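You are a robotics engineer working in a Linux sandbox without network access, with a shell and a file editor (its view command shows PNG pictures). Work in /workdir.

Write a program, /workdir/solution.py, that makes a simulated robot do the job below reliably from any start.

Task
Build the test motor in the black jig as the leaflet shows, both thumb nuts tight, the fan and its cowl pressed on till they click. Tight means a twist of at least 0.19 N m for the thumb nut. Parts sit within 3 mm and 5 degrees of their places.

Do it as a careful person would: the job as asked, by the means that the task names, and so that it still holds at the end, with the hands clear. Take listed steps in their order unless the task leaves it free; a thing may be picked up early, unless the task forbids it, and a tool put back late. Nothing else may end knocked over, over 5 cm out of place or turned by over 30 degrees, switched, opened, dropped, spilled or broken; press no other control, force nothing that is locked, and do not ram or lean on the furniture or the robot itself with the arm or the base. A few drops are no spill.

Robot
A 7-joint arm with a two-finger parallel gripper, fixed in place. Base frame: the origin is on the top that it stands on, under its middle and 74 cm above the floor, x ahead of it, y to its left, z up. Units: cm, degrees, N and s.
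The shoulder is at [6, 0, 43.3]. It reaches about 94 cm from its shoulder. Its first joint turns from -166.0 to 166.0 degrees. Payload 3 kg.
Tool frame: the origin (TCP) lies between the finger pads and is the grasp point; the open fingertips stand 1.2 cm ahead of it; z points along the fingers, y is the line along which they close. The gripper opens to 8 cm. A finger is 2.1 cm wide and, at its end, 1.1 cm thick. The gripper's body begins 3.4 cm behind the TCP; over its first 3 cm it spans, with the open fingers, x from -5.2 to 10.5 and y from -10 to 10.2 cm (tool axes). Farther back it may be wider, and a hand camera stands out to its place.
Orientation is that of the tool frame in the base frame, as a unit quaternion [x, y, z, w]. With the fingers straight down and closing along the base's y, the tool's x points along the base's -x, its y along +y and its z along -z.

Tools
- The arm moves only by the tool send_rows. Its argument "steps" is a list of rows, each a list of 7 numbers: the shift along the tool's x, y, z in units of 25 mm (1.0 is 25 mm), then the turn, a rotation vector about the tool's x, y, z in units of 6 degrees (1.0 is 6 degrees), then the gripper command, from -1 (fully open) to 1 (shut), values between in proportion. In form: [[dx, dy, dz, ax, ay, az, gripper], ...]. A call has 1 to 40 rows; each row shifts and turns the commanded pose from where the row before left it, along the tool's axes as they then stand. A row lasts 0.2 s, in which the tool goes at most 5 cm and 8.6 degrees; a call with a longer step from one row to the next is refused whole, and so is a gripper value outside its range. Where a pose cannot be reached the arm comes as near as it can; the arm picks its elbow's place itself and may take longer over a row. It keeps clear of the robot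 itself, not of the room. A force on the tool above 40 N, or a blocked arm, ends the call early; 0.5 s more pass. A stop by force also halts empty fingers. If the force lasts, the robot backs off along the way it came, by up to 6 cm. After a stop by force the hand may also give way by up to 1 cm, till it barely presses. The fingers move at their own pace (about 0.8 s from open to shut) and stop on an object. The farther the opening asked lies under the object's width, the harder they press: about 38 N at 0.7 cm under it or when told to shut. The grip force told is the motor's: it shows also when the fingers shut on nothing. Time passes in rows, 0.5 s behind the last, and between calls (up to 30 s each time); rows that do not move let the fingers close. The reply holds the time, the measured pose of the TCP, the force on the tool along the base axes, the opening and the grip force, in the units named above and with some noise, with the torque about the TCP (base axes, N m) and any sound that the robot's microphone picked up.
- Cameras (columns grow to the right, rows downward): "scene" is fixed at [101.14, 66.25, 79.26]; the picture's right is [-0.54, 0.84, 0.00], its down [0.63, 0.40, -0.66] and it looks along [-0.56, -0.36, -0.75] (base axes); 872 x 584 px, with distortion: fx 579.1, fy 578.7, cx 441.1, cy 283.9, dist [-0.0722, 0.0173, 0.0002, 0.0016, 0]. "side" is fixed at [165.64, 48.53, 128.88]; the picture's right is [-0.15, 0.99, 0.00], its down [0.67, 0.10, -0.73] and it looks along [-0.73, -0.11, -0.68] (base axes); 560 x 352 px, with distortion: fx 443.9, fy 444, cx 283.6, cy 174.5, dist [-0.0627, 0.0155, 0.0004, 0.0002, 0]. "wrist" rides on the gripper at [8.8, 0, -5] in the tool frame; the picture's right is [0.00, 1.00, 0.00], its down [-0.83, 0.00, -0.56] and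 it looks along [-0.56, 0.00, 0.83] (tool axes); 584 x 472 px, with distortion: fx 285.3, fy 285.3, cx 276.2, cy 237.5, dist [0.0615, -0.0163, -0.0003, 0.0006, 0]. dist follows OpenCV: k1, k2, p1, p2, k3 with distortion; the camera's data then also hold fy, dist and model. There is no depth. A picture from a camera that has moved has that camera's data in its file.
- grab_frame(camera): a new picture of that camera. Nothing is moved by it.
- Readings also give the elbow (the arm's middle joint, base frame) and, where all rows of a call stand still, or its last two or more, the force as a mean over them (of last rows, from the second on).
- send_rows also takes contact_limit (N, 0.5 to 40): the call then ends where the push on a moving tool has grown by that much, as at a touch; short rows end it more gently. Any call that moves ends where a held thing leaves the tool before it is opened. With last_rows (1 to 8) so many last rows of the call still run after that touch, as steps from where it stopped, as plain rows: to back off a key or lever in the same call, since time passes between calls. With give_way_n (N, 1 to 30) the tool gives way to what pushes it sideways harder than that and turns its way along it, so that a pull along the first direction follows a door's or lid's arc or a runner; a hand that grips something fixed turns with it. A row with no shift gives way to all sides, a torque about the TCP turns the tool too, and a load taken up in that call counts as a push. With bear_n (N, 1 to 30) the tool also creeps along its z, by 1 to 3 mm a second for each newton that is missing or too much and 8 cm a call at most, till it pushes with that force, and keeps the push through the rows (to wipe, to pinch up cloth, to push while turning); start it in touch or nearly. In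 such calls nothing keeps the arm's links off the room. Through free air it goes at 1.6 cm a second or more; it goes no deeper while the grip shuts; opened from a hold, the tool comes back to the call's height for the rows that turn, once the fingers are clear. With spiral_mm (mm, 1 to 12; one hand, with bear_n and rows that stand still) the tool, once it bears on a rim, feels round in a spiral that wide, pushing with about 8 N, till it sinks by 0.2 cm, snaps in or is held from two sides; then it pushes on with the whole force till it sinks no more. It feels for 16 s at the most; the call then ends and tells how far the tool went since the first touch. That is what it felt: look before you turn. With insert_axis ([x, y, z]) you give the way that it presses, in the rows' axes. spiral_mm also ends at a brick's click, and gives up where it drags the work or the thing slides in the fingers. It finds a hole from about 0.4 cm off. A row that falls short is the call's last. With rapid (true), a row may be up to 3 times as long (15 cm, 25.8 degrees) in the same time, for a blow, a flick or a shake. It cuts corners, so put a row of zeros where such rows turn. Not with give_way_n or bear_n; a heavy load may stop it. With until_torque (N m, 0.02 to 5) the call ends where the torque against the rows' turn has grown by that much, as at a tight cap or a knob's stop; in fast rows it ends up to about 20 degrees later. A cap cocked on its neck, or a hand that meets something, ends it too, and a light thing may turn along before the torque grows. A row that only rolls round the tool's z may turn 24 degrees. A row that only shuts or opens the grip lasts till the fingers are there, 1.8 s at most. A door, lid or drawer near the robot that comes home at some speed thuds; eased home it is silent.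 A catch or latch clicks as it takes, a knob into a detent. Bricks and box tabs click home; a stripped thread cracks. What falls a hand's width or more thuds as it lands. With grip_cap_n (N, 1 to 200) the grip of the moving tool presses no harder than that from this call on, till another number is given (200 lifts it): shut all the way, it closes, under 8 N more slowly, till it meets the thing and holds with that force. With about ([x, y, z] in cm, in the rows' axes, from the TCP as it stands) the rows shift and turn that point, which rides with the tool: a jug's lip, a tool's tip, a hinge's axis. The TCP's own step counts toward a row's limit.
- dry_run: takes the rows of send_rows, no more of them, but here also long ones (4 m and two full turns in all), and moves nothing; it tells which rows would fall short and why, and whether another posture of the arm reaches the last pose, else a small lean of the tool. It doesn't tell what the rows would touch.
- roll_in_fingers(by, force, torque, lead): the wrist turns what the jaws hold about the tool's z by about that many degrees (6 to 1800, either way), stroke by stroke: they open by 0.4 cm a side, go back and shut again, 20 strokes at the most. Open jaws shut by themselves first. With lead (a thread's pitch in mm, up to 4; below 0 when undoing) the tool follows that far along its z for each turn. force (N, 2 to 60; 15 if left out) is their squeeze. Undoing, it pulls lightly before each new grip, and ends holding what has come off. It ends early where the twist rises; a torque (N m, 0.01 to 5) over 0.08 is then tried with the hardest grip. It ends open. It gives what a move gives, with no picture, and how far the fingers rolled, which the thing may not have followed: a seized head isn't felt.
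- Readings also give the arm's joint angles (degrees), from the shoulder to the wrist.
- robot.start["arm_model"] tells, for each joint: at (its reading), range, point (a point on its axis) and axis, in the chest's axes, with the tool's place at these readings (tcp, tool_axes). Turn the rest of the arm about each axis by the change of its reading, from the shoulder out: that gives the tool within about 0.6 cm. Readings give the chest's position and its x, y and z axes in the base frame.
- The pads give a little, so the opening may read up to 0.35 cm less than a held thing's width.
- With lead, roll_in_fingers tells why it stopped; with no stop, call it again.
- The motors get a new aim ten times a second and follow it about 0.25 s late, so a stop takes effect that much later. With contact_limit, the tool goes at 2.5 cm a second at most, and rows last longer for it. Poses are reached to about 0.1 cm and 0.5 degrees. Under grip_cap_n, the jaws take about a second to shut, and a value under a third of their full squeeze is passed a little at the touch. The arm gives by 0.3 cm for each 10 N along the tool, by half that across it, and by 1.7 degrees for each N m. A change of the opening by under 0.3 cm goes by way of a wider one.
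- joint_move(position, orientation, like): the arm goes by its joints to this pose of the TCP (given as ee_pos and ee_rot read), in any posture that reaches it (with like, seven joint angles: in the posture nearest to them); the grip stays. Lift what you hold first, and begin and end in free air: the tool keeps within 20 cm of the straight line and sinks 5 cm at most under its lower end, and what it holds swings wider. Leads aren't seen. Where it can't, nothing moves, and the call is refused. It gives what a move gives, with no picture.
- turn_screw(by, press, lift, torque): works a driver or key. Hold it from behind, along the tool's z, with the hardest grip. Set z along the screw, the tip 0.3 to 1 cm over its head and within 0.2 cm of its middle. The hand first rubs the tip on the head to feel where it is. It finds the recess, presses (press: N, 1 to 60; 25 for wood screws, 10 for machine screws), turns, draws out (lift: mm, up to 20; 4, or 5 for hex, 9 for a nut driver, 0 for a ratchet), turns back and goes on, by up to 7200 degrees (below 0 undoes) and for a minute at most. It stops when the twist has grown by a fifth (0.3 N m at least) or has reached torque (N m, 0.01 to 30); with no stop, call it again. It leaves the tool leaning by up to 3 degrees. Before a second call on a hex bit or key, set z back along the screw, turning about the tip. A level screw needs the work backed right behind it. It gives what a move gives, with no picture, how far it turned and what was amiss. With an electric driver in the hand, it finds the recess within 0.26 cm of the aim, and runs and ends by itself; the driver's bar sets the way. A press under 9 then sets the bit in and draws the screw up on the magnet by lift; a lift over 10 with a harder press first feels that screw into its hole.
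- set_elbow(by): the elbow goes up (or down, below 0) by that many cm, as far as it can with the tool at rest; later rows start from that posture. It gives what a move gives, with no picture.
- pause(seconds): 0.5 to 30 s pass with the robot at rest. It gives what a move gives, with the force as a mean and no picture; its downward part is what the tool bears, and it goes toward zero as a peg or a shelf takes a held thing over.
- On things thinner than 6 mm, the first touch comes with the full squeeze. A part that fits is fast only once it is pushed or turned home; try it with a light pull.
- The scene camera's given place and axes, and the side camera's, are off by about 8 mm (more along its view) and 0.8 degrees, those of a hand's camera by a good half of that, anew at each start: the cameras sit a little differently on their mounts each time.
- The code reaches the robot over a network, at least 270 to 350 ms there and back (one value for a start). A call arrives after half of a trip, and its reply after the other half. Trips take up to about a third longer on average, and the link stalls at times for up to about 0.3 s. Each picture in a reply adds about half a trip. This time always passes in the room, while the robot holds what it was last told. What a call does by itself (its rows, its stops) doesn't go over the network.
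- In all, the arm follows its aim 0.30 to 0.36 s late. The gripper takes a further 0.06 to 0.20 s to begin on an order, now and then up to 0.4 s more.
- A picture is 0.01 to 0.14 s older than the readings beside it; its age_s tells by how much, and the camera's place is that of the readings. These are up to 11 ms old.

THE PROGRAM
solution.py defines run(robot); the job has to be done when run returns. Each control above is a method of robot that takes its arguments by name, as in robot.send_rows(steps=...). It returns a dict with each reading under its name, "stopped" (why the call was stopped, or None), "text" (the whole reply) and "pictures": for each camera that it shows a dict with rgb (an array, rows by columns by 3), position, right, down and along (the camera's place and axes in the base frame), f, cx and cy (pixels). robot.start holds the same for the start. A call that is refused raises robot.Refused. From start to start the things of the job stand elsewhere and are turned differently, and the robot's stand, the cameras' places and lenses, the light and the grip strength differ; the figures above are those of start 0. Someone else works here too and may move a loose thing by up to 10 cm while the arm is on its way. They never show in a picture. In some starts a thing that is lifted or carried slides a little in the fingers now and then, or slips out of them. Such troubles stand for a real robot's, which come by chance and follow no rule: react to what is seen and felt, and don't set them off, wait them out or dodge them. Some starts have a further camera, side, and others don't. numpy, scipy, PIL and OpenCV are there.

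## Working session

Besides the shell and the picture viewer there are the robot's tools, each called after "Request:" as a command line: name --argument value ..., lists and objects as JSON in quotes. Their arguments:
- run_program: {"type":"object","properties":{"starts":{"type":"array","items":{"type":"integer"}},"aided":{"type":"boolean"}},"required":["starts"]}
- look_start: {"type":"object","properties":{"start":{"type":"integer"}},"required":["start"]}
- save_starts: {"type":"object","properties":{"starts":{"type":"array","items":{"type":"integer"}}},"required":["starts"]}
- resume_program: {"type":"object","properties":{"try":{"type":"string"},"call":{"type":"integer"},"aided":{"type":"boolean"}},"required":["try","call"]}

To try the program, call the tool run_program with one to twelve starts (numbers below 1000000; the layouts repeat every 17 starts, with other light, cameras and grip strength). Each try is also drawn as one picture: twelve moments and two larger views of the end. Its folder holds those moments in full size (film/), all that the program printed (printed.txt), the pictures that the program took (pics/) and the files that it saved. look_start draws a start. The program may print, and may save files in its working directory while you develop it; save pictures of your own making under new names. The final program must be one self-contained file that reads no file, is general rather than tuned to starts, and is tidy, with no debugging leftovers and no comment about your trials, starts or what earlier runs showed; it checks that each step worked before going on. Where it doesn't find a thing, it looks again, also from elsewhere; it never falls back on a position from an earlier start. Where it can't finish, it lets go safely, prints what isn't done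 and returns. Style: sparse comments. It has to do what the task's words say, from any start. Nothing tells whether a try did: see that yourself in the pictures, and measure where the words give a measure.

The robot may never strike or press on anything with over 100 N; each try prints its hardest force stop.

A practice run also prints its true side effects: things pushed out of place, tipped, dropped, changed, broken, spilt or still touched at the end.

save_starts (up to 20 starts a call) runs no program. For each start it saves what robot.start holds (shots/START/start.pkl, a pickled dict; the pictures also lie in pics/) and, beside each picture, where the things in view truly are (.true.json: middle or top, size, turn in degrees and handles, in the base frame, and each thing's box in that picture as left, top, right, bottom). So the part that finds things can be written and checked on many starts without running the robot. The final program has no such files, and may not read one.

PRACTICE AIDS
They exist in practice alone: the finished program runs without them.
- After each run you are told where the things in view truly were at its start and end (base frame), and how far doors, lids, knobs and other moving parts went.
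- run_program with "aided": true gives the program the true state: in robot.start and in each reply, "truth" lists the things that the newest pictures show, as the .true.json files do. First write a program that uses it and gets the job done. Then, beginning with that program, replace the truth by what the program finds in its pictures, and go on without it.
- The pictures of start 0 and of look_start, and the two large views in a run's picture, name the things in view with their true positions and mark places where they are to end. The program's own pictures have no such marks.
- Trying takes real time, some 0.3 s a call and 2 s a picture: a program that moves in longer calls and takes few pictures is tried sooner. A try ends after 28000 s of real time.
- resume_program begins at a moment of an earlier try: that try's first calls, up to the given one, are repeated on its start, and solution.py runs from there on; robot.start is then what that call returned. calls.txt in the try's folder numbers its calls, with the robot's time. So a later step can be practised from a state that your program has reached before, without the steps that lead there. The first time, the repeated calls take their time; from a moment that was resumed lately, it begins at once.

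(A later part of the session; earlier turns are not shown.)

```bash
cd /workdir && cat src/e_plan.py src/f_sight.py
```

```text
# ---------------------------------------------------------------- planning grasps

ANY_HEADING = range(0, 360, 10)
ANY_LEAN = 0, -15, 15, -30, 30, -42, 42, -52, -58
RIGHTING_LEANS = -52, -58, -42, 30, 42, -30, 15, -15

# Where a part is gripped (x and z on it), its width there and the hand's headings against its long axis.
# The first grip is the one to mount it with; the others serve to move it.
Grip = namedtuple("Grip", "x z width headings")
EAR_GRIP = Grip(4.3, 1.4, 2.4, (0, 180))
GRIPS = {
    "front shield": [Grip(STUD, 7.1, 1.1, (90, 270)), Grip(STUD, 7.1, 1.1, (0, 45, 65, 115, 135, 180, 225, 245, 295, 315))],
    "bearing": [Grip(0, 1.45, 2.6, ANY_HEADING)],
    "stator": [Grip(0, 5.0, 4.6, ANY_HEADING)],
    "rotor": [Grip(0, 9.4, 1.0, ANY_HEADING)],
    "housing": [Grip(0, 6.5, 5.6, ANY_HEADING)],
    "rear shield": [Grip(0, 1.6, 5.7, (0, 180)), Grip(0, 1.6, 5.7, (20, 38, 142, 160, 200, 218, 322, 340)), EAR_GRIP],
    "nut": [Grip(0, 2.7, 2.5, ANY_HEADING)],
    "fan": [Grip(0, 2.25, 1.6, ANY_HEADING)],
    "cowl": [Grip(0, 2.3, 5.7, ANY_HEADING)],
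}
RIGHTING_GRIPS = {
    **GRIPS,
    "bearing": [Grip(0, 0.9, 2.6, ANY_HEADING)],
    "stator": [Grip(0, 4.0, 4.6, ANY_HEADING)],
    "housing": [Grip(0, 5.6, 5.6, ANY_HEADING)],
    "rear shield": [EAR_GRIP],
    "fan": [Grip(0, 0.6, 4.2, ANY_HEADING)],
}


def hand_poses(part, grip, lean):
    """Poses of the hand at a part with level jaws; at a lying part, those that come from its top end."""
    sin, cos = abs(np.sin(np.radians(lean))), np.cos(np.radians(lean))
    lowest = 1.2 * cos + 1.05 * sin + (0.35 if part.kind == "bearing" and lean else 0.22)
    back = -np.sign(lean) * max(1.2 * sin - 1.05 * cos, 0)
    poses = []
    for end, angle in product({grip.x, -grip.x}, grip.headings):
        point, jaws = carry(part.pose, vec((end, 0, grip.z)))[0], part.pose[:3, :3] @ level(angle + 90)
        yaw = heading(jaws) - 90
        pose = hand_at(vec(*point[:2], max(point[2], lowest)) + back * level(yaw), yaw, lean)
        inwards = grip is not EAR_GRIP or pose[:2, 2] @ (part.middle - point)[:2] > -0.1
        if abs(jaws[2]) < 0.12 and inwards and pose[:2, 2] @ part.pose[:2, 2] < 0.1:
            poses.append(pose)
    return poses


class Reach:
    """A pose of the hand at a part, with a straight way out of it."""

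    def __init__(self, arm, part, pose, way, opening, skip):
        self.pose, self.way, self.opening = pose, way, opening
        self.above, self.held = shifted(pose, way), inverse(pose) @ part.pose
        self.joints = arm.postures([shifted(pose, way * share) for share in (0, 0.3, 0.6, 1)])
        self.gap = -np.inf
        if self.joints is not None:
            self.gap = arm.clearance(self.joints, opening, (part, *skip), NO_LOAD).min()


def ways_out(part, pose, opening):
    """Straight moves that take the open fingers clear of a part: up, or backwards for a leaning hand."""
    directions = [UP]
    if pose[2, 2] > -0.8:
        back = -pose[:3, 2] * (1, 1, 0) / norm(pose[:2, 2])
        directions += [0.6 * UP + 0.8 * back, 0.2 * UP + 0.98 * back]
    between = carry(pose, shell((-1.05, -opening / 2 - 1, -3), (1.05, opening / 2 + 1, 1.2)))
    for direction in directions:
        lengths = np.arange(2, 14, 0.25)
        clear = gaps([part], between + lengths[:, None, None] * direction).min(1) > 1.5
        yield direction * lengths[clear.argmax()]


def best_reach(arm, part, poses, opening, skip=(), enough=1.5):
    """Of some poses of the hand at a part, the one with the most room and the easiest posture; or None."""
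    options = []
    for pose in poses:
        joints = arm.posture(pose)
        if joints is not None and (gaps([part], carry(pose, HAND[:, :3])) - HAND[:, 3]).min() > 0.1:
            gap = arm.clearance(joints, opening, (part, *skip), NO_LOAD)[0]
            strain = 2e-3 * (abs(joints[2]) + abs(joints[4]) / 2 + abs(joints[6] - arm.kinematics.at[6]) / 3)
            options.append((min(gap, enough) - strain, gap, strain, pose))
    best, best_merit = None, -np.inf
    for merit, gap, strain, pose in sorted(options, key=lambda option: -option[0]):
        if gap > 0 and merit > best_merit + 0.05:
            for way in ways_out(part, pose, opening):
                reach = Reach(arm, part, pose, way, opening, skip)
                merit = min(reach.gap, enough) - strain - 0.03 * norm(way[:2])
                if reach.gap > 0 and merit > best_merit + 0.05:
                    best, best_merit = reach, merit
    return best


def plan_grasp(arm, part, grips, leans, good=0.7, skip=()):
    """The first of the grasps with a good gap round it, or else the roomiest; None if there is none."""
    best = None
    for lean in leans:
        for grip in grips:
            reach = best_reach(arm, part, hand_poses(part, grip, lean), min(grip.width + 1.5, 8), skip)
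            if reach and (not best or reach.gap > best.gap):
                best, best.width = reach, grip.width
            if best and best.gap > good:
                return best
    return best


def any_grasp(part):
    """The grips and leans that serve to move a part as it is now."""
    return (GRIPS[part.kind], ANY_LEAN) if part.standing else (RIGHTING_GRIPS[part.kind], RIGHTING_LEANS)


def room(reach):
    return reach.gap if reach else 0.0


Sweep = namedtuple("Sweep", "merit poses joints end")
FREEING = 10


def plan_sweep(arm, part, rake, held):
    """The best way to push a part into the open with the far ear of the rear shield, held so; or None."""
    load = carry(held, rake.shape.lines[::3, :3])
    gripped_end = np.sign(inverse(held)[0, 3])
    others = arm.obstacles((part, rake))
    lengths = np.arange(0, 21.0)
    sweeps = []
    for yaw, side in product(range(0, 360, 10), (-1, 1)):
        push, back = level(yaw + 90) * side, level(yaw) * gripped_end
        places = part.middle * (1, 1, 0) + lengths[:, None] * push
        radius = norm((carry(part.pose, part.shape.lines[:, :3]) - places[0])[:, :2]).max()
        start = raised(upright(*places[0], yaw) @ upright(4.4 * gripped_end, -side * (1.9 + radius)), 0.2) @ inverse(held)
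        way_in = [shifted(start, back * distance) for distance in (9, 6, 3, 0)]
        joints = arm.postures(way_in)
        if joints is None or arm.clearance(joints, EAR_GRIP.width, (rake,), load).min() < 0.25:
            continue
        clear = np.minimum(gaps(others, places + UP), inside_bench(arm.bench, places) - 2) - radius
        openness = np.minimum(gaps(others, places + 8 * UP), gaps(others, places + UP) - radius + 1).clip(max=5)
        q, gap = joints[-1], arm.clearance(joints, EAR_GRIP.width, (part, rake), load).min()
        for length, place, spare, merit in list(zip(lengths, places, clear, openness))[1:]:
            end = shifted(start, push * (length + 0.7))
            q = arm.posture(end, q)
            if q is None or spare < min(clear[0], 0.4):
                break
            gap = min(gap, arm.clearance(q, EAR_GRIP.width, (part, rake), load)[0])
            if gap < 0.25:
                break
            if length > 2:
                poses = [way_in[0], start, end, shifted(end, -push), shifted(end, 0.8 * UP - push)]
                sweeps.append(Sweep(merit + 2 * min(gap, 0.8) - 0.08 * length, poses, joints[0], place))
    here, best = part.pose, None
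    for sweep in sorted(sweeps, key=lambda sweep: -sweep.merit)[:12]:
        part.pose = shifted(here, sweep.end - carry(here, part.shape.middle[None])[0] * (1, 1, 0))
        sweep = sweep._replace(merit=sweep.merit + 10 * min(room(plan_grasp(arm, part, *any_grasp(part), skip=(rake,))), 0.7))
        best = max(best or sweep, sweep, key=lambda sweep: sweep.merit)
        if best.merit > FREEING:
            break
    part.pose = here
    return best


@contextmanager
def without(things):
    """Plans as if some things were gone."""
    poses = [thing.pose for thing in things]
    for thing in things:
        thing.pose = None
    try:
        yield
    finally:
        for thing, pose in zip(things, poses):
            thing.pose = pose


# ---------------------------------------------------------------- looking

SEARCH_ORDER = ["housing", "stator", "bearing", "nut", "rear shield", "front shield", "fan", "cowl", "block", "rotor"]
SURE = 0.12


class Sight:
    """Finds things with the cameras and keeps their poses up to date."""

    def __init__(self, arm):
        self.arm, self.things = arm, arm.things
        self.mount = inverse(arm.measured) @ View(arm.robot.start["pictures"]["wrist"]).pose
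        self.bench = None
        self.unseen = Thing("unseen")
        self.leaflet = Thing("leaflet room")
        self.jig = [Thing("jig"), Thing("jig fittings")]
        self.things += [Thing("stand", np.eye(4)), *self.jig, self.leaflet, self.unseen]

    def snap(self, camera="wrist"):
        view = View(self.arm.robot.grab_frame(camera=camera)["pictures"][camera])
        if camera == "wrist":
            view.hand, view.pose = self.arm.pose, self.arm.pose @ self.mount
            for finger in np.split(finger_points(self.arm.width), 2):
                pixels = view.project(carry(view.hand, np.vstack([finger, finger - 2 * UP])))
                cv2.fillConvexPoly(view.free, cv2.convexHull(pixels.astype(np.int32)), 0)
            view.free = cv2.erode(view.free, np.ones((9, 9)))
        return view

    def screens(self, *skip):
        """The things that may hide others."""
        return self.arm.obstacles((self.unseen, self.leaflet, *skip))

    def look_at(self, point, distance, yaw=None, lean=-15, spread=90):
        """A picture of a point from about that distance and direction; None if the arm cannot get there."""
        yaw = heading(point) if yaw is None else yaw
        changes = [(turned, leant, farther) for turned in range(-spread, spread + 1, 15)
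                   for leant in (0, 12, -12, 25, -25, 40) for farther in (0, 5)]
        refusals = 0
        for turned, leant, farther in sorted(changes, key=lambda c: abs(c[0]) / 2 + abs(c[1]) + 4 * c[2]):
            pose = hand_at(point, yaw + turned, lean + leant)
            pose = shifted(pose, -pose[:3, :3] @ (self.mount[:3, 2] * (distance + farther) + self.mount[:3, 3]))
            joints = self.arm.posture(pose)
            if joints is not None and joints[3] < MOST_FOLDED and self.arm.clearance(joints)[0] > 1.5 and refusals < 3:
                try:
                    self.arm.travel(pose, joints)
                    return self.snap()
                except Slipped:
                    raise
                except Failed:
                    refusals += 1
        return None

    def place_bench(self, pose):
        self.bench = self.arm.bench = self.unseen.pose = self.jig[0].pose = self.jig[1].pose = pose

    def find_bench(self):
        """Finds the jig, the leaflet behind it and the wall; gives the leaflet's pose against the jig's."""
        cameras = [name for name in ("scene", "side") if name in self.arm.robot.start["pictures"]]
        for aside in (0, 0, 25, -50):
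            if aside:
                self.arm.jump(upright(0, 0, 0, aside) @ raised(self.arm.pose, max(42 - self.arm.pose[2, 3], 0)))
            for view in map(self.snap, cameras):
                merit, jig = search(SHAPES["jig"], grid(upright(40, 0), 70, 130, 0.5), [view], count=3)
                if merit < 0.25:
                    continue
                bench = max((jig, jig @ upright(0, 0, 0, 180)), key=lambda pose: view.sample(
                    view.project(grid(pose @ upright(0, 23), 80, 6, 1)), view.colour("mat")).mean())
                merit, leaflet = search(SHAPES["leaflet"], grid(bench @ upright(0, 27), 60, 22, 0.7), [view], count=3,
                                        yaws=heading(bench[:3, 0]) + np.arange(-20, 21, 4))
                if merit > 0.15:
                    self.place_bench(bench)
                    self.leaflet.pose = shifted(leaflet, -2 * bench[:3, 1])
                    self.things.append(Thing("wall", bench))
                    return inverse(bench) @ leaflet
        raise Failed("the jig and the leaflet were not found")

    def survey(self):
        outwards = np.sign(self.bench[:3, 0] @ self.bench[:3, 3])
        out = heading(self.bench[:3, 0] * outwards)
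        stops = [(0, -3, 0), (20, -3, 0), (36, -3, 0), (36, 15, 0), (20, 15, 0), (0, 15, 0),
                 (-12, 15, 180), (-28, 15, 180), (-28, -3, 180), (-12, -3, 180)]
        views = [self.look_at(carry(self.bench, vec((along * outwards, across, 0)))[0], 36, out + turned, -12)
                 for along, across, turned in stops]
        return [view for view in views if view]

    def under_stand(self):
        views = [self.look_at(vec(x, y, 0), 34, yaw, 22) for x, y, yaw in ((13, 0, 180), (12, 12, 215), (8, 17, 255))]
        return [view for view in views if view]

    def calibrate(self, views):
        """Measures the jig's pose and the hand camera's place on its mount together."""
        shape, fittings = self.jig[0].shape, self.jig[1]
        corners = shell((-7.5, -3.5, 3), (7.5, 3.5, 3), 7.5)
        seen = []
        for view in views:
            if view.shows(view.project(carry(self.bench, corners))).mean() > 0.8:
                merit, pose = search(shape, grid(self.bench, 9, 9, 0.4), [view], count=1,
                                     yaws=heading(self.bench[:3, 0]) + np.arange(-8, 9, 4))
                if merit > 0.05:
                    fittings.pose = pose
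                    pose, support, _ = fit(shape, pose, [view], (0.5, 0.5, 0.5, 1, 1, 2), [fittings], (6, 4, 3, 2))
                    if support > 0.3:
                        seen.append((view, view.project(carry(pose, corners))))
        if len(seen) < 4:
            raise Failed("the hand camera did not see the jig often enough")

        def misses(x):
            points = carry(self.bench @ upright(x[0], x[1], 0, x[2]), corners)
            return np.ravel([view.project(points, view.hand @ nudged(self.mount, x[3:])) - pixels for view, pixels in seen])

        x = least_squares(misses, np.zeros(9), loss="soft_l1").x
        self.place_bench(self.bench @ upright(x[0], x[1], 0, x[2]))
        self.mount = nudged(self.mount, x[3:])
        for view in views:
            view.pose = view.hand @ self.mount
        pose, _, change = fit(shape, self.bench, views, (1, 1, 0, 0, 0, 2), [fittings], (3, 2, 1.5, 1.5),
                              mount_slack=(0.4, 0.4, 0.4, 0.6, 0.6, 0.6))
        self.place_bench(pose)
        self.mount = self.mount @ change

    def explore(self):
        """Finds the fixtures and all parts."""
        leaflet = self.find_bench()
        views = self.survey()
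        out = heading(self.bench[:3, 3])
        for turned, lean in (110, -10), (55, -35), (0, 10), (-55, -35), (-110, -10), (180, -30):
            views += filter(None, [self.look_at(self.bench[:3, 3] + 3 * UP, 22, out + turned, lean, 30)])
        self.calibrate(views)
        rough = self.bench @ leaflet
        fine, support, _ = fit(SHAPES["leaflet"], rough, views, (2, 2, 0, 0, 0, 3), self.screens(), (20, 10, 3, 2))
        self.leaflet.pose = fine if support > 0.55 else shifted(rough, -1.5 * self.bench[:3, 1])
        for more in (list, self.under_stand, self.survey):
            views += more()
            if self.locate(self.missing(), self.mat(), views):
                break
        self.unseen.pose = None

    def mat(self):
        return grid(self.bench @ upright(0, 7), 108, 48, 0.4)

    def missing(self):
        things = [thing for thing in self.things if thing.pose is None and thing.kind in SEARCH_ORDER]
        return sorted(things, key=lambda thing: SEARCH_ORDER.index(thing.kind))

    def locate(self, things, places, views, tumbled=False):
        """Searches the places for things, standing or, if asked, lying; tells whether all were found."""
        for thing in things:
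            screens = self.screens(thing)
            free = places[gaps(screens, places + UP * 0.7, 3.0) > 0.6]
            free = free[gaps([other for other in screens if other.kind == "rotor"], free + 5 * UP, 3.0) > 0.6]
            merit, pose, look = max(((*search(look, free, views, screens), look)
                                     for look in (LOOKS[thing.kind] if tumbled else [SHAPES[thing.kind]])),
                                    key=lambda found: found[0])
            thing.pose, thing.shape = pose if merit > SURE else None, look
        return all(thing.pose is not None for thing in things)

    def recognise(self, part, view):
        """How well a view shows a part near its last pose, and the pose that it shows."""
        screens = self.screens(part)
        pose, support, _ = fit(part.shape, part.pose, [view], (0.6, 0.6, 0, 0, 0, 6 * bool(part.shape.period)), screens,
                               (16, 3, 2, 1.5))
        return support * likeness(part.shape, pose[None], [view], screens)[0], pose

    def in_view(self, part, view):
        points = carry(part.pose, part.shape.spots[0][1])
        return view.shows(view.project(points)).mean() > 0.8 and behind(self.screens(part), view.eye, points).mean() < 0.3

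    def review(self, view, target):
        """Checks the loose parts in a view and finds those that were moved; tells whether all had stayed."""
        doubted = []
        for part in self.screens() if view else ():
            if part.loose and norm(part.middle - view.eye) < 42 and self.in_view(part, view):
                merit, pose = self.recognise(part, view)
                if merit < 0.5 * SURE:
                    doubted.append((part, part.middle))
                elif part is target:
                    part.pose = pose
        for part, middle in doubted:
            self.find_again(part, [middle])
        return all(norm(part.middle - middle) < 0.5 for part, middle in doubted)

    def find_again(self, part, trail, more_places=NO_LOAD):
        """Looks for a part from two sides along a trail, then all over the bench, and lastly from near by."""
        part.pose, self.unseen.pose = None, self.bench
        try:
            self.arm.rise()
            views, places = [], np.vstack([self.mat(), more_places])
            spots = np.linspace(trail[0], trail[-1], int(norm(trail[-1] - trail[0]) / 18) + 1) * (1, 1, 0)
            near = places[norm(places[:, None, :2] - spots[:, :2]).min(1) < 16]
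            for spot in spots:
                views += self.look_round(spot, 34)
            if not self.locate([part], near, views, True):
                for more in (self.survey, self.under_stand):
                    views += more()
                    if self.locate([part], places, views, True):
                        break
        finally:
            self.unseen.pose = None
        if part.pose is None:
            raise Failed(f"the {part.kind} was not found")
        if not part.standing:
            near = places[norm(places[:, :2] - part.middle[:2]) < 7]
            if not self.locate([part], near, self.look_round(part.middle, 22), True):
                raise Failed(f"the {part.kind} did not stay where it was seen")

    def look_round(self, point, distance):
        views = [self.look_at(point, distance, heading(point) + turned, -15) for turned in (-50, 50)]
        return [view for view in views if view]

    def in_hand(self, part, held):
        """The part's pose in the fingers, which let it slide and swing between them only, and the fit's support."""
        view = self.snap()
        spin = 4 * (part.kind == "front shield")
        pose, support, _ = fit(part.shape, view.hand @ held, [view], (0.5, 0.03, 0.7, 0.3, 6, spin), (), (24, 10, 4, 3, 2),
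                               rest=held)
        seen = inverse(view.hand) @ pose
        ray, shift = self.mount[:3, 3] / norm(self.mount[:3, 3]), (seen @ inverse(held))[:3, 3]
        if norm(np.cross(ray, shift)) < 0.15:
            seen = shifted(seen, -ray * (ray @ shift))
        return seen, support

    def in_seat(self, part):
        """Where a part that was just put in shows, judged again from the sides if it seems off; None if it does not show."""
        views, spin = [self.snap()], 3 * bool(part.shape.period)
        for again in (True, False):
            pose, support, _ = fit(part.shape, part.pose, views, (0.4, 0.4, 0.4, 4, 4, spin), self.screens(part), (16, 4, 3, 2))
            if not again or support > 0.35 and in_place(pose, part):
                return pose if support > 0.3 else None
            views += self.look_round(part.middle, 20)


def in_place(pose, part):
    return norm(carry(pose, part.shape.middle[None])[0] - part.middle) < 0.45 and tilt_of(pose) < 5
```

```bash
cd /workdir && cat src/b_see.py src/b_shapes.py
```

```text
# ---------------------------------------------------------------- pictures

# Lowest and highest warmth, greenness and lightness, as logarithms against the mat's.
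COLOURS = {
    "mat": ((-0.15, -0.08, -9), (0.15, 0.2, 0.7)),
    "pale": ((0.0, -0.3, -0.6), (0.3, -0.115, 9)),
    "grey": ((-0.15, -0.3, -9), (0.2, -0.1, 9)),
    "dark": ((-0.2, -0.3, -9), (0.3, 0.1, -0.8)),
    "white": ((-0.05, -0.3, 0.25), (0.35, -0.13, 9)),
    "blue": ((-9, -0.1, -9), (-0.55, 0.4, 9)),
    "yellow": ((0.3, -0.1, -9), (9, 0.6, 9)),
    "copper": ((0.4, -0.3, -9), (9, -0.08, 9)),
    "orange": ((0.3, -9, -9), (9, -0.22, 9)),
}
COLOUR_BLUR = 0.12, 0.045, 0.35


def strength(change, brightness):
    return np.clip(change / brightness / 0.12 - 0.3, 0, 1)


class View:
    """A picture with the pose of its camera (x right, y down, z ahead)."""

    def __init__(self, picture):
        self.rgb = np.ascontiguousarray(picture["rgb"])
        self.smooth = cv2.GaussianBlur(self.rgb.astype(np.float32), (0, 0), 0.6)
        axes = np.array([picture["right"], picture["down"], picture["along"]], float).T
        self.pose = frame(picture["position"], turn(rotvec(axes)))
        self.focal = vec(picture["f"], picture.get("fy", picture["f"]))
        self.centre = vec(picture["cx"], picture["cy"])
        self.dist = vec(*picture.get("dist", [0] * 5))
        self.size = vec(*self.rgb.shape[1::-1])
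        self.free = np.full(self.rgb.shape[:2], 255, np.uint8)
        self.hand = None
        self.maps = {}

    @property
    def eye(self):
        return self.pose[:3, 3]

    def project(self, points, pose=None):
        pose = self.pose if pose is None else pose
        local = (points - pose[:3, 3]) @ pose[:3, :3]
        x, y = np.moveaxis(np.clip(local[..., :2] / np.maximum(local[..., 2:], 1e-3), -1.7, 1.7), -1, 0)
        k1, k2, p1, p2, k3 = self.dist
        r = x * x + y * y
        bend = 1 + r * (k1 + r * (k2 + r * k3))
        return np.stack([x * bend + 2 * p1 * x * y + p2 * (r + 2 * x * x),
                         y * bend + 2 * p2 * x * y + p1 * (r + 2 * y * y)], -1) * self.focal + self.centre

    def rays(self, pixels):
        lens = vec((self.focal[0], 0, self.centre[0]), (0, self.focal[1], self.centre[1]), (0, 0, 1))
        flat = cv2.undistortPoints(np.array(pixels, float).reshape(-1, 1, 2), lens, self.dist)[:, 0]
        return np.c_[flat, np.ones(len(flat))] @ self.pose[:3, :3].T

    def on_level(self, pixels, height):
        rays = self.rays(pixels)
        return self.eye + rays * (height - self.eye[2]) / rays[:, 2:]

    def shows(self, pixels):
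        column, row = np.moveaxis(np.clip(pixels, 0, self.size - 1).astype(int), -1, 0)
        return ((pixels > 3) & (pixels < self.size - 4)).all(-1) & (self.free[row, column] > 0)

    def sample(self, pixels, image=None):
        image = self.smooth if image is None else image
        count = pixels.size // 2
        grid = np.resize(pixels.astype(np.float32), (count // 256 + 1, 256, 2))
        values = cv2.remap(image, grid, None, cv2.INTER_LINEAR, borderMode=cv2.BORDER_REPLICATE)
        return values.reshape(-1, *image.shape[2:])[:count].reshape(pixels.shape[:-1] + image.shape[2:])

    def colour(self, name):
        """How well each pixel fits a colour, from 0 to 1."""
        if not self.maps:
            red, green, blue = np.moveaxis(np.log(self.smooth + 6), -1, 0)
            tones = np.array([red - blue, green - (red + blue) / 2, (red + green + blue) / 3])
            plain = np.vstack([tones[:, (abs(tones[0]) < 0.3) & (green > 4)].T[::7], (0, 0.2, 4.7)])
            mat = plain[plain[:, 1] >= 0.72 * np.percentile(plain[:, 1], 95)]
            self.maps["tones"] = tones - np.median(mat, 0).astype(np.float32)[:, None, None]
            change = np.hypot(*(norm(np.gradient(self.smooth, axis=axis)) for axis in (0, 1)))
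            self.maps["edge"] = cv2.dilate(strength(change, norm(self.smooth) + 25), np.ones((3, 3)))
        if name not in self.maps:
            beyond = [np.maximum(low - tone, tone - high) / blur
                      for tone, low, high, blur in zip(self.maps["tones"], *COLOURS[name], COLOUR_BLUR)]
            self.maps[name] = np.clip(1 - np.max(beyond, 0), 0, 1)
        return self.maps[name]

    def crossings(self, points, tangents, reach):
        """Scans across an edge at each point: its pixel, its normal, and the change and level of colour on the way."""
        pixels = self.project(points)
        along = self.project(points + 0.01 * tangents) - pixels
        along /= norm(along)[:, None] + 1e-9
        across = along[:, ::-1] * (-1, 1)
        line = pixels[:, None] + np.arange(-reach - 0.5, reach + 0.6, 0.25)[:, None] * across[:, None]
        colours = sum(self.sample(line + k * along[:, None]) for k in (-1, 0, 1)) / 3
        return pixels, across, norm(colours[:, 4:] - colours[:, :-4]), norm(colours[:, 2:-2]) + 25


# ---------------------------------------------------------------- shapes

def box_gap(points, low, high):
    out = np.maximum(low - points, points - high)
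    return norm(np.maximum(out, 0)) + np.minimum(out.max(-1), 0)


class Shape:
    """Tubes (inner and outer radius, foot, top, x), boxes (two corners) and drawn circles (radius, z, x).

    Spots are pairs of a colour and the points where it shows."""

    def __init__(self, tubes=(), boxes=(), circles=(), spots=(), period=0, rest=np.eye(4)):
        self.spots = [(colour, np.vstack(points)) for colour, *points in spots]
        self.period, self.rest = period, rest
        self.tubes = np.array([(*tube, 0)[:5] for tube in tubes], float).reshape(-1, 5)
        self.boxes = np.array(boxes, float).reshape(-1, 2, 3)
        circles = [(*circle, 0)[:3] for circle in circles]
        for inner, outer, foot, top, x in self.tubes:
            circles += [(r, z, x) for r in (inner, outer) for z in (foot, top) if r > 0]
        lines = []
        for radius, z, x in circles:
            angle = np.linspace(0, 2 * np.pi, int(14 + 14 * radius), endpoint=False)
            cos, sin = np.cos(angle), np.sin(angle)
            lines.append(np.c_[x + radius * cos, radius * sin, 0 * cos + z, -sin, cos, 0 * cos])
        for corners in self.boxes:
            for axis in range(3):
                for side in range(4):
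                    start = corners[np.insert([side % 2, side // 2], axis, 0), range(3)]
                    lines.append(self.line(start, np.eye(3)[axis], corners[1, axis] - corners[0, axis]))
        self.lines = np.vstack(lines)
        self.radius = norm(self.lines[:, :2]).max()
        self.height = self.lines[:, 2].max()
        self.middle = (self.lines[:, :3].min(0) + self.lines[:, :3].max(0)) / 2
        self.reach = norm(self.lines[:, :3] - self.middle).max()

    @staticmethod
    def line(start, direction, length):
        count = int(length / 0.3)
        steps = (np.arange(count) + 0.5) * length / max(count, 1)
        return np.c_[start + steps[:, None] * direction, np.tile(direction, (count, 1))]

    def blocks(self, eye, points, skin=0.03):
        """Which points it hides from the eye, both in its own frame."""
        ray = points - eye
        ray[abs(ray) < 1e-9] = 1e-9
        hidden = np.zeros(len(points), bool)
        for inner, outer, foot, top, x in self.tubes:
            ends = (vec(foot - skin / 3, top - skin)[:, None] - eye[2]) / ray[:, 2]
            first, last = np.clip(ends.min(0), 0, 1), np.clip(ends.max(0), 0, 1)
            start, flat = eye[:2] - (x, 0), ray[:, :2]
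            nearest = np.clip(-flat @ start / (flat ** 2).sum(1), first, last)
            radii = norm(start + np.array([nearest, first, last])[..., None] * flat)
            hidden |= (last > first) & (radii[0] < outer - skin) & (radii[1:].max(0) > inner + skin * (inner > 0))
        for low, high in self.boxes:
            ends = (np.array([low + skin, high - skin])[:, None] - eye) / ray
            hidden |= np.maximum(ends.min(0).max(1), 0) < np.minimum(ends.max(0).min(1), 1)
        return hidden

    def gap(self, points):
        """The distance of points in its own frame from it, with the tubes taken as solid."""
        gaps = [box_gap(points, low, high) for low, high in self.boxes]
        for _, outer, foot, top, x in self.tubes:
            flat = np.stack([np.hypot(points[..., 0] - x, points[..., 1]), points[..., 2]], -1)
            gaps.append(box_gap(flat, (-outer, foot), (outer, top)))
        return np.min(gaps, 0)

    def outline(self, eye):
        """Points and tangents of the edges that the eye sees, in its own frame."""
        lines = [self.lines]
        for _, outer, foot, top, x in self.tubes:
            towards = eye - (x, 0, 0)
            if norm(towards[:2]) > outer + 0.5:
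                spread = np.degrees(np.arccos(outer / norm(towards[:2])))
                lines += [self.line(level(heading(towards) + side * spread) * outer + (x, 0, foot), UP, top - foot)
                          for side in (-1, 1)]
        lines = np.vstack(lines)
        return lines[~self.blocks(eye, lines[:, :3])]


def both_ends(*items):
    return [(*item[:-1], side * item[-1]) for item in items for side in (-1, 1)]


def mirrored(*boxes):
    return [np.sort(np.array(box) * (sx, sy, 1), 0) for box in boxes for sx in (-1, 1)
            for sy in ((-1, 1) if box[0][1] > 0 else (1,))]


def ring(radius, z, count=8):
    return np.array([level(angle) * radius + UP * z for angle in np.arange(count) * 360 / count])


def fourfold(*points):
    return np.array([(sx * x, sy * y, z) for x, y, z in points for sx in (-1, 1) for sy in (-1, 1)])


STUD = 4.6
SHAPES = {
    "jig": Shape(
        boxes=[((-7.5, -3.5, 0), (7.5, 3.5, 3))], circles=[(0.8, 3)], period=180,
        spots=[("yellow", fourfold((6.25, 0.6, 3.6), (6.25, 1.6, 3.6), (5.1, 1.7, 3.6), (4.1, 1.7, 3.6))),
               ("grey", fourfold((2, 1, 3), (2, 2.8, 3), (6, 2.9, 3)))]),
    "block": Shape(
        boxes=[((-2.2, -2.2, 0), (2.2, 2.2, 3.5))], circles=[(0.55, 3.5)], period=90,
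        spots=[("grey", ring(1.9, 3.3), ring(1.9, 0.3)), ("mat", ring(4, 2)), ("grey", fourfold((1.9, 1.9, 3.3)))]),
    "leaflet": Shape(
        boxes=[((-21, 0, 0), (21, 0.1, 29.7))], period=360, rest=frame((0, 0, 0.6), turn((-30, 0, 0))),
        spots=[("white", [(x, 0, z) for x in np.linspace(-19, 19, 9) for z in np.linspace(2, 28, 6)]),
               ("edge", [(x, 0, z) for x in np.linspace(-20, 20, 9) for z in (0, 29.7)],
                [(x, 0, z) for x in (-21, 21) for z in range(3, 28, 4)])]),
    "front shield": Shape(
        tubes=[(0.62, 1.4, 0, 0.75), (1.4, 2.84, 0, 1.0), (1.4, 1.6, 1.0, 1.25)]
        + both_ends((0, 0.55, 1.0, 7.2, STUD), (0, 0.3, 7.2, 9.4, STUD)),
        boxes=mirrored(((2.5, -1.2, 0), (5.7, 1.2, 1.0))), period=180,
        spots=[("pale", ring(2.3, 1)), ("mat", ring(3.8, 0.5)), ("pale", fourfold((3.5, 0.8, 1), (5.3, 0.8, 1)))]),
    "bearing": Shape(
        tubes=[(0.58, 1.27, 0.03, 1.18)], circles=[(0.78, 1.2), (1.08, 1.2)],
        spots=[("orange", ring(0.9, 1.2)), ("mat", ring(2, 1.2))]),
    "stator": Shape(
        tubes=[(1.78, 2.28, 0.6, 4.38), (1.8, 2.2, 4.38, 4.96), (1.8, 2.15, 0.04, 0.6)],
        spots=[("copper", ring(2, 4.8)), ("dark", ring(1, 2.5))]),
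    "rotor": Shape(
        tubes=[(0, 0.5, 0, 10), (0, 1.54, 4.0, 6.8), (0, 0.74, 3.2, 7.62), (0, 0.33, 10, 11.22)],
        spots=[("grey", ring(1.15, 6.85)), ("edge", ring(1.55, 6.85), ring(0.6, 7.65, 4), ring(0.35, 11.3, 4)),
               ("mat", ring(2.4, 5.4))]),
    "housing": Shape(tubes=[(2.4, 2.8, 0, 6.2)], spots=[("blue", ring(2.6, 6), ring(2.6, 3))]),
    "rear shield": Shape(
        tubes=[(0.62, 2.85, 0.3, 1.3), (2.2, 2.5, 1.3, 1.6)],
        boxes=mirrored(((2.5, -1.2, 0.3), (5.7, 1.2, 1.28))), circles=both_ends((0.37, 1.28, STUD)), period=180,
        spots=[("pale", ring(1.8, 1.3)), ("mat", ring(3.8, 0.8)), ("pale", fourfold((3.5, 0.8, 1.3), (5.3, 0.8, 1.3)))]),
    "nut": Shape(
        tubes=[(0.37, 1.22, 2.06, 2.97), (0.37, 0.8, 0, 2.06)],
        spots=[("yellow", ring(0.85, 2.7), ring(0.5, 0.8, 4)), ("mat", ring(2.2, 2))]),
    "fan": Shape(
        tubes=[(0.37, 0.8, 0.2, 2), (0.37, 2.1, 0, 0.2)],
        spots=[("grey", ring(1.7, 0.3), ring(0.58, 2, 4)), ("mat", ring(2.8, 0.3))]),
    "cowl": Shape(
        tubes=[(0, 2.85, 0, 2.96)], circles=[(r, 3) for r in (0.66, 1.06, 1.32, 1.68, 1.95, 2.3)],
        spots=[("grey", ring(2.5, 2.8), ring(2.5, 0.3)), ("mat", ring(3.7, 1.5)), ("edge", ring(1.5, 3), ring(2.4, 3))]),
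}
SHAPES.update({
    "jig fittings": Shape(boxes=mirrored(((5.7, -2.1, 3), (6.7, 2.1, 3.7)), ((3.6, 1.25, 3), (5.7, 2.1, 3.7)),
                                         ((7.5, -1.4, 0), (10.5, 1.4, 0.6)))),
    "stand": Shape(boxes=[((-20, -12.9, 6.7), (14.65, 21.7, 10.25)), ((-20, 11.5, 10), (-9, 22.5, 120))],
                   tubes=[(0, 10.8, 0, 7), (0, 7.5, 10, 48, 6), (0, 9.5, 10, 24, -2)]),
    "leaflet room": Shape(boxes=[((-22, -1, -2), (22, 20, 30.7))]),
    "motor": Shape(tubes=[(0, 2.9, 3, 13)] + both_ends((0, 1.25, 3, 14.2, STUD))),
    "wall": Shape(boxes=[((-70, 45, 0), (70, 55, 110))]),
    "unseen": Shape(boxes=[((-50, -18, 0), (50, 32, 11.5))]),
})

# How a dropped part may lie, as rotation vectors, and the colour that it shows then.
TUMBLES = {
    "front shield": ("pale", (107, 0, 0), (0, 95, 0)),
    "bearing": ("edge", (0, 90, 0)),
    "stator": ("grey", (0, 90, 0)),
    "rotor": ("grey", (0, 90, 0)),
    "housing": ("blue", (0, 90, 0)),
    "rear shield": ("pale", (0, 180, 0)),
    "nut": ("yellow", (0, 78, 0), (0, 180, 0)),
    "fan": ("grey", (0, 130, 0), (0, 180, 0)),
    "cowl": ("grey", (0, 90, 0), (0, 180, 0)),
}


def tumbled(shape, colour, rotation):
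    """The shape as it shows when it lies turned."""
    look = copy(shape)
    points = (shape.lines[:, :3] - shape.middle) @ turn(rotation).T
    depth = -points[:, 2].min()
    look.rest = frame(UP * depth - turn(rotation) @ shape.middle, turn(rotation))
    look.period = shape.period if abs(turn(rotation)[2, 2]) > 0.999 else 360
    sides = ring(1, 0)
    tight = sides * ((points @ sides.T).max(0) + 0.9)[:, None]
    wide = sides * (norm(points[:, :2]).max() + 0.9)
    body = np.vstack([ring(max((inner + outer) / 2, 0.3), z) + (x, 0, 0) for inner, outer, foot, top, x in shape.tubes
                      for z in np.linspace(foot, top, int((top - foot) / 1.5) + 3)[1:-1]])
    core = body[np.argsort(norm(body - shape.middle))[:12]]
    look.spots = [(colour, core), ("mat", wide @ turn(rotation) + shape.middle),
                  (colour, body), ("mat", tight @ turn(rotation) + shape.middle)]
    return look


LOOKS = {kind: [SHAPES[kind]] + [tumbled(SHAPES[kind], colour, rotation) for rotation in rotations]
         for kind, (colour, *rotations) in TUMBLES.items()}


class Thing:
    def __init__(self, kind, pose=None, loose=False):
        self.kind, self.shape, self.pose, self.loose = kind, SHAPES[kind], pose, loose

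    @property
    def standing(self):
        return tilt_of(self.pose) < 10

    @property
    def middle(self):
        return carry(self.pose, self.shape.middle[None])[0]

    def local(self, points):
        return (points - self.pose[:3, 3]) @ self.pose[:3, :3]
```

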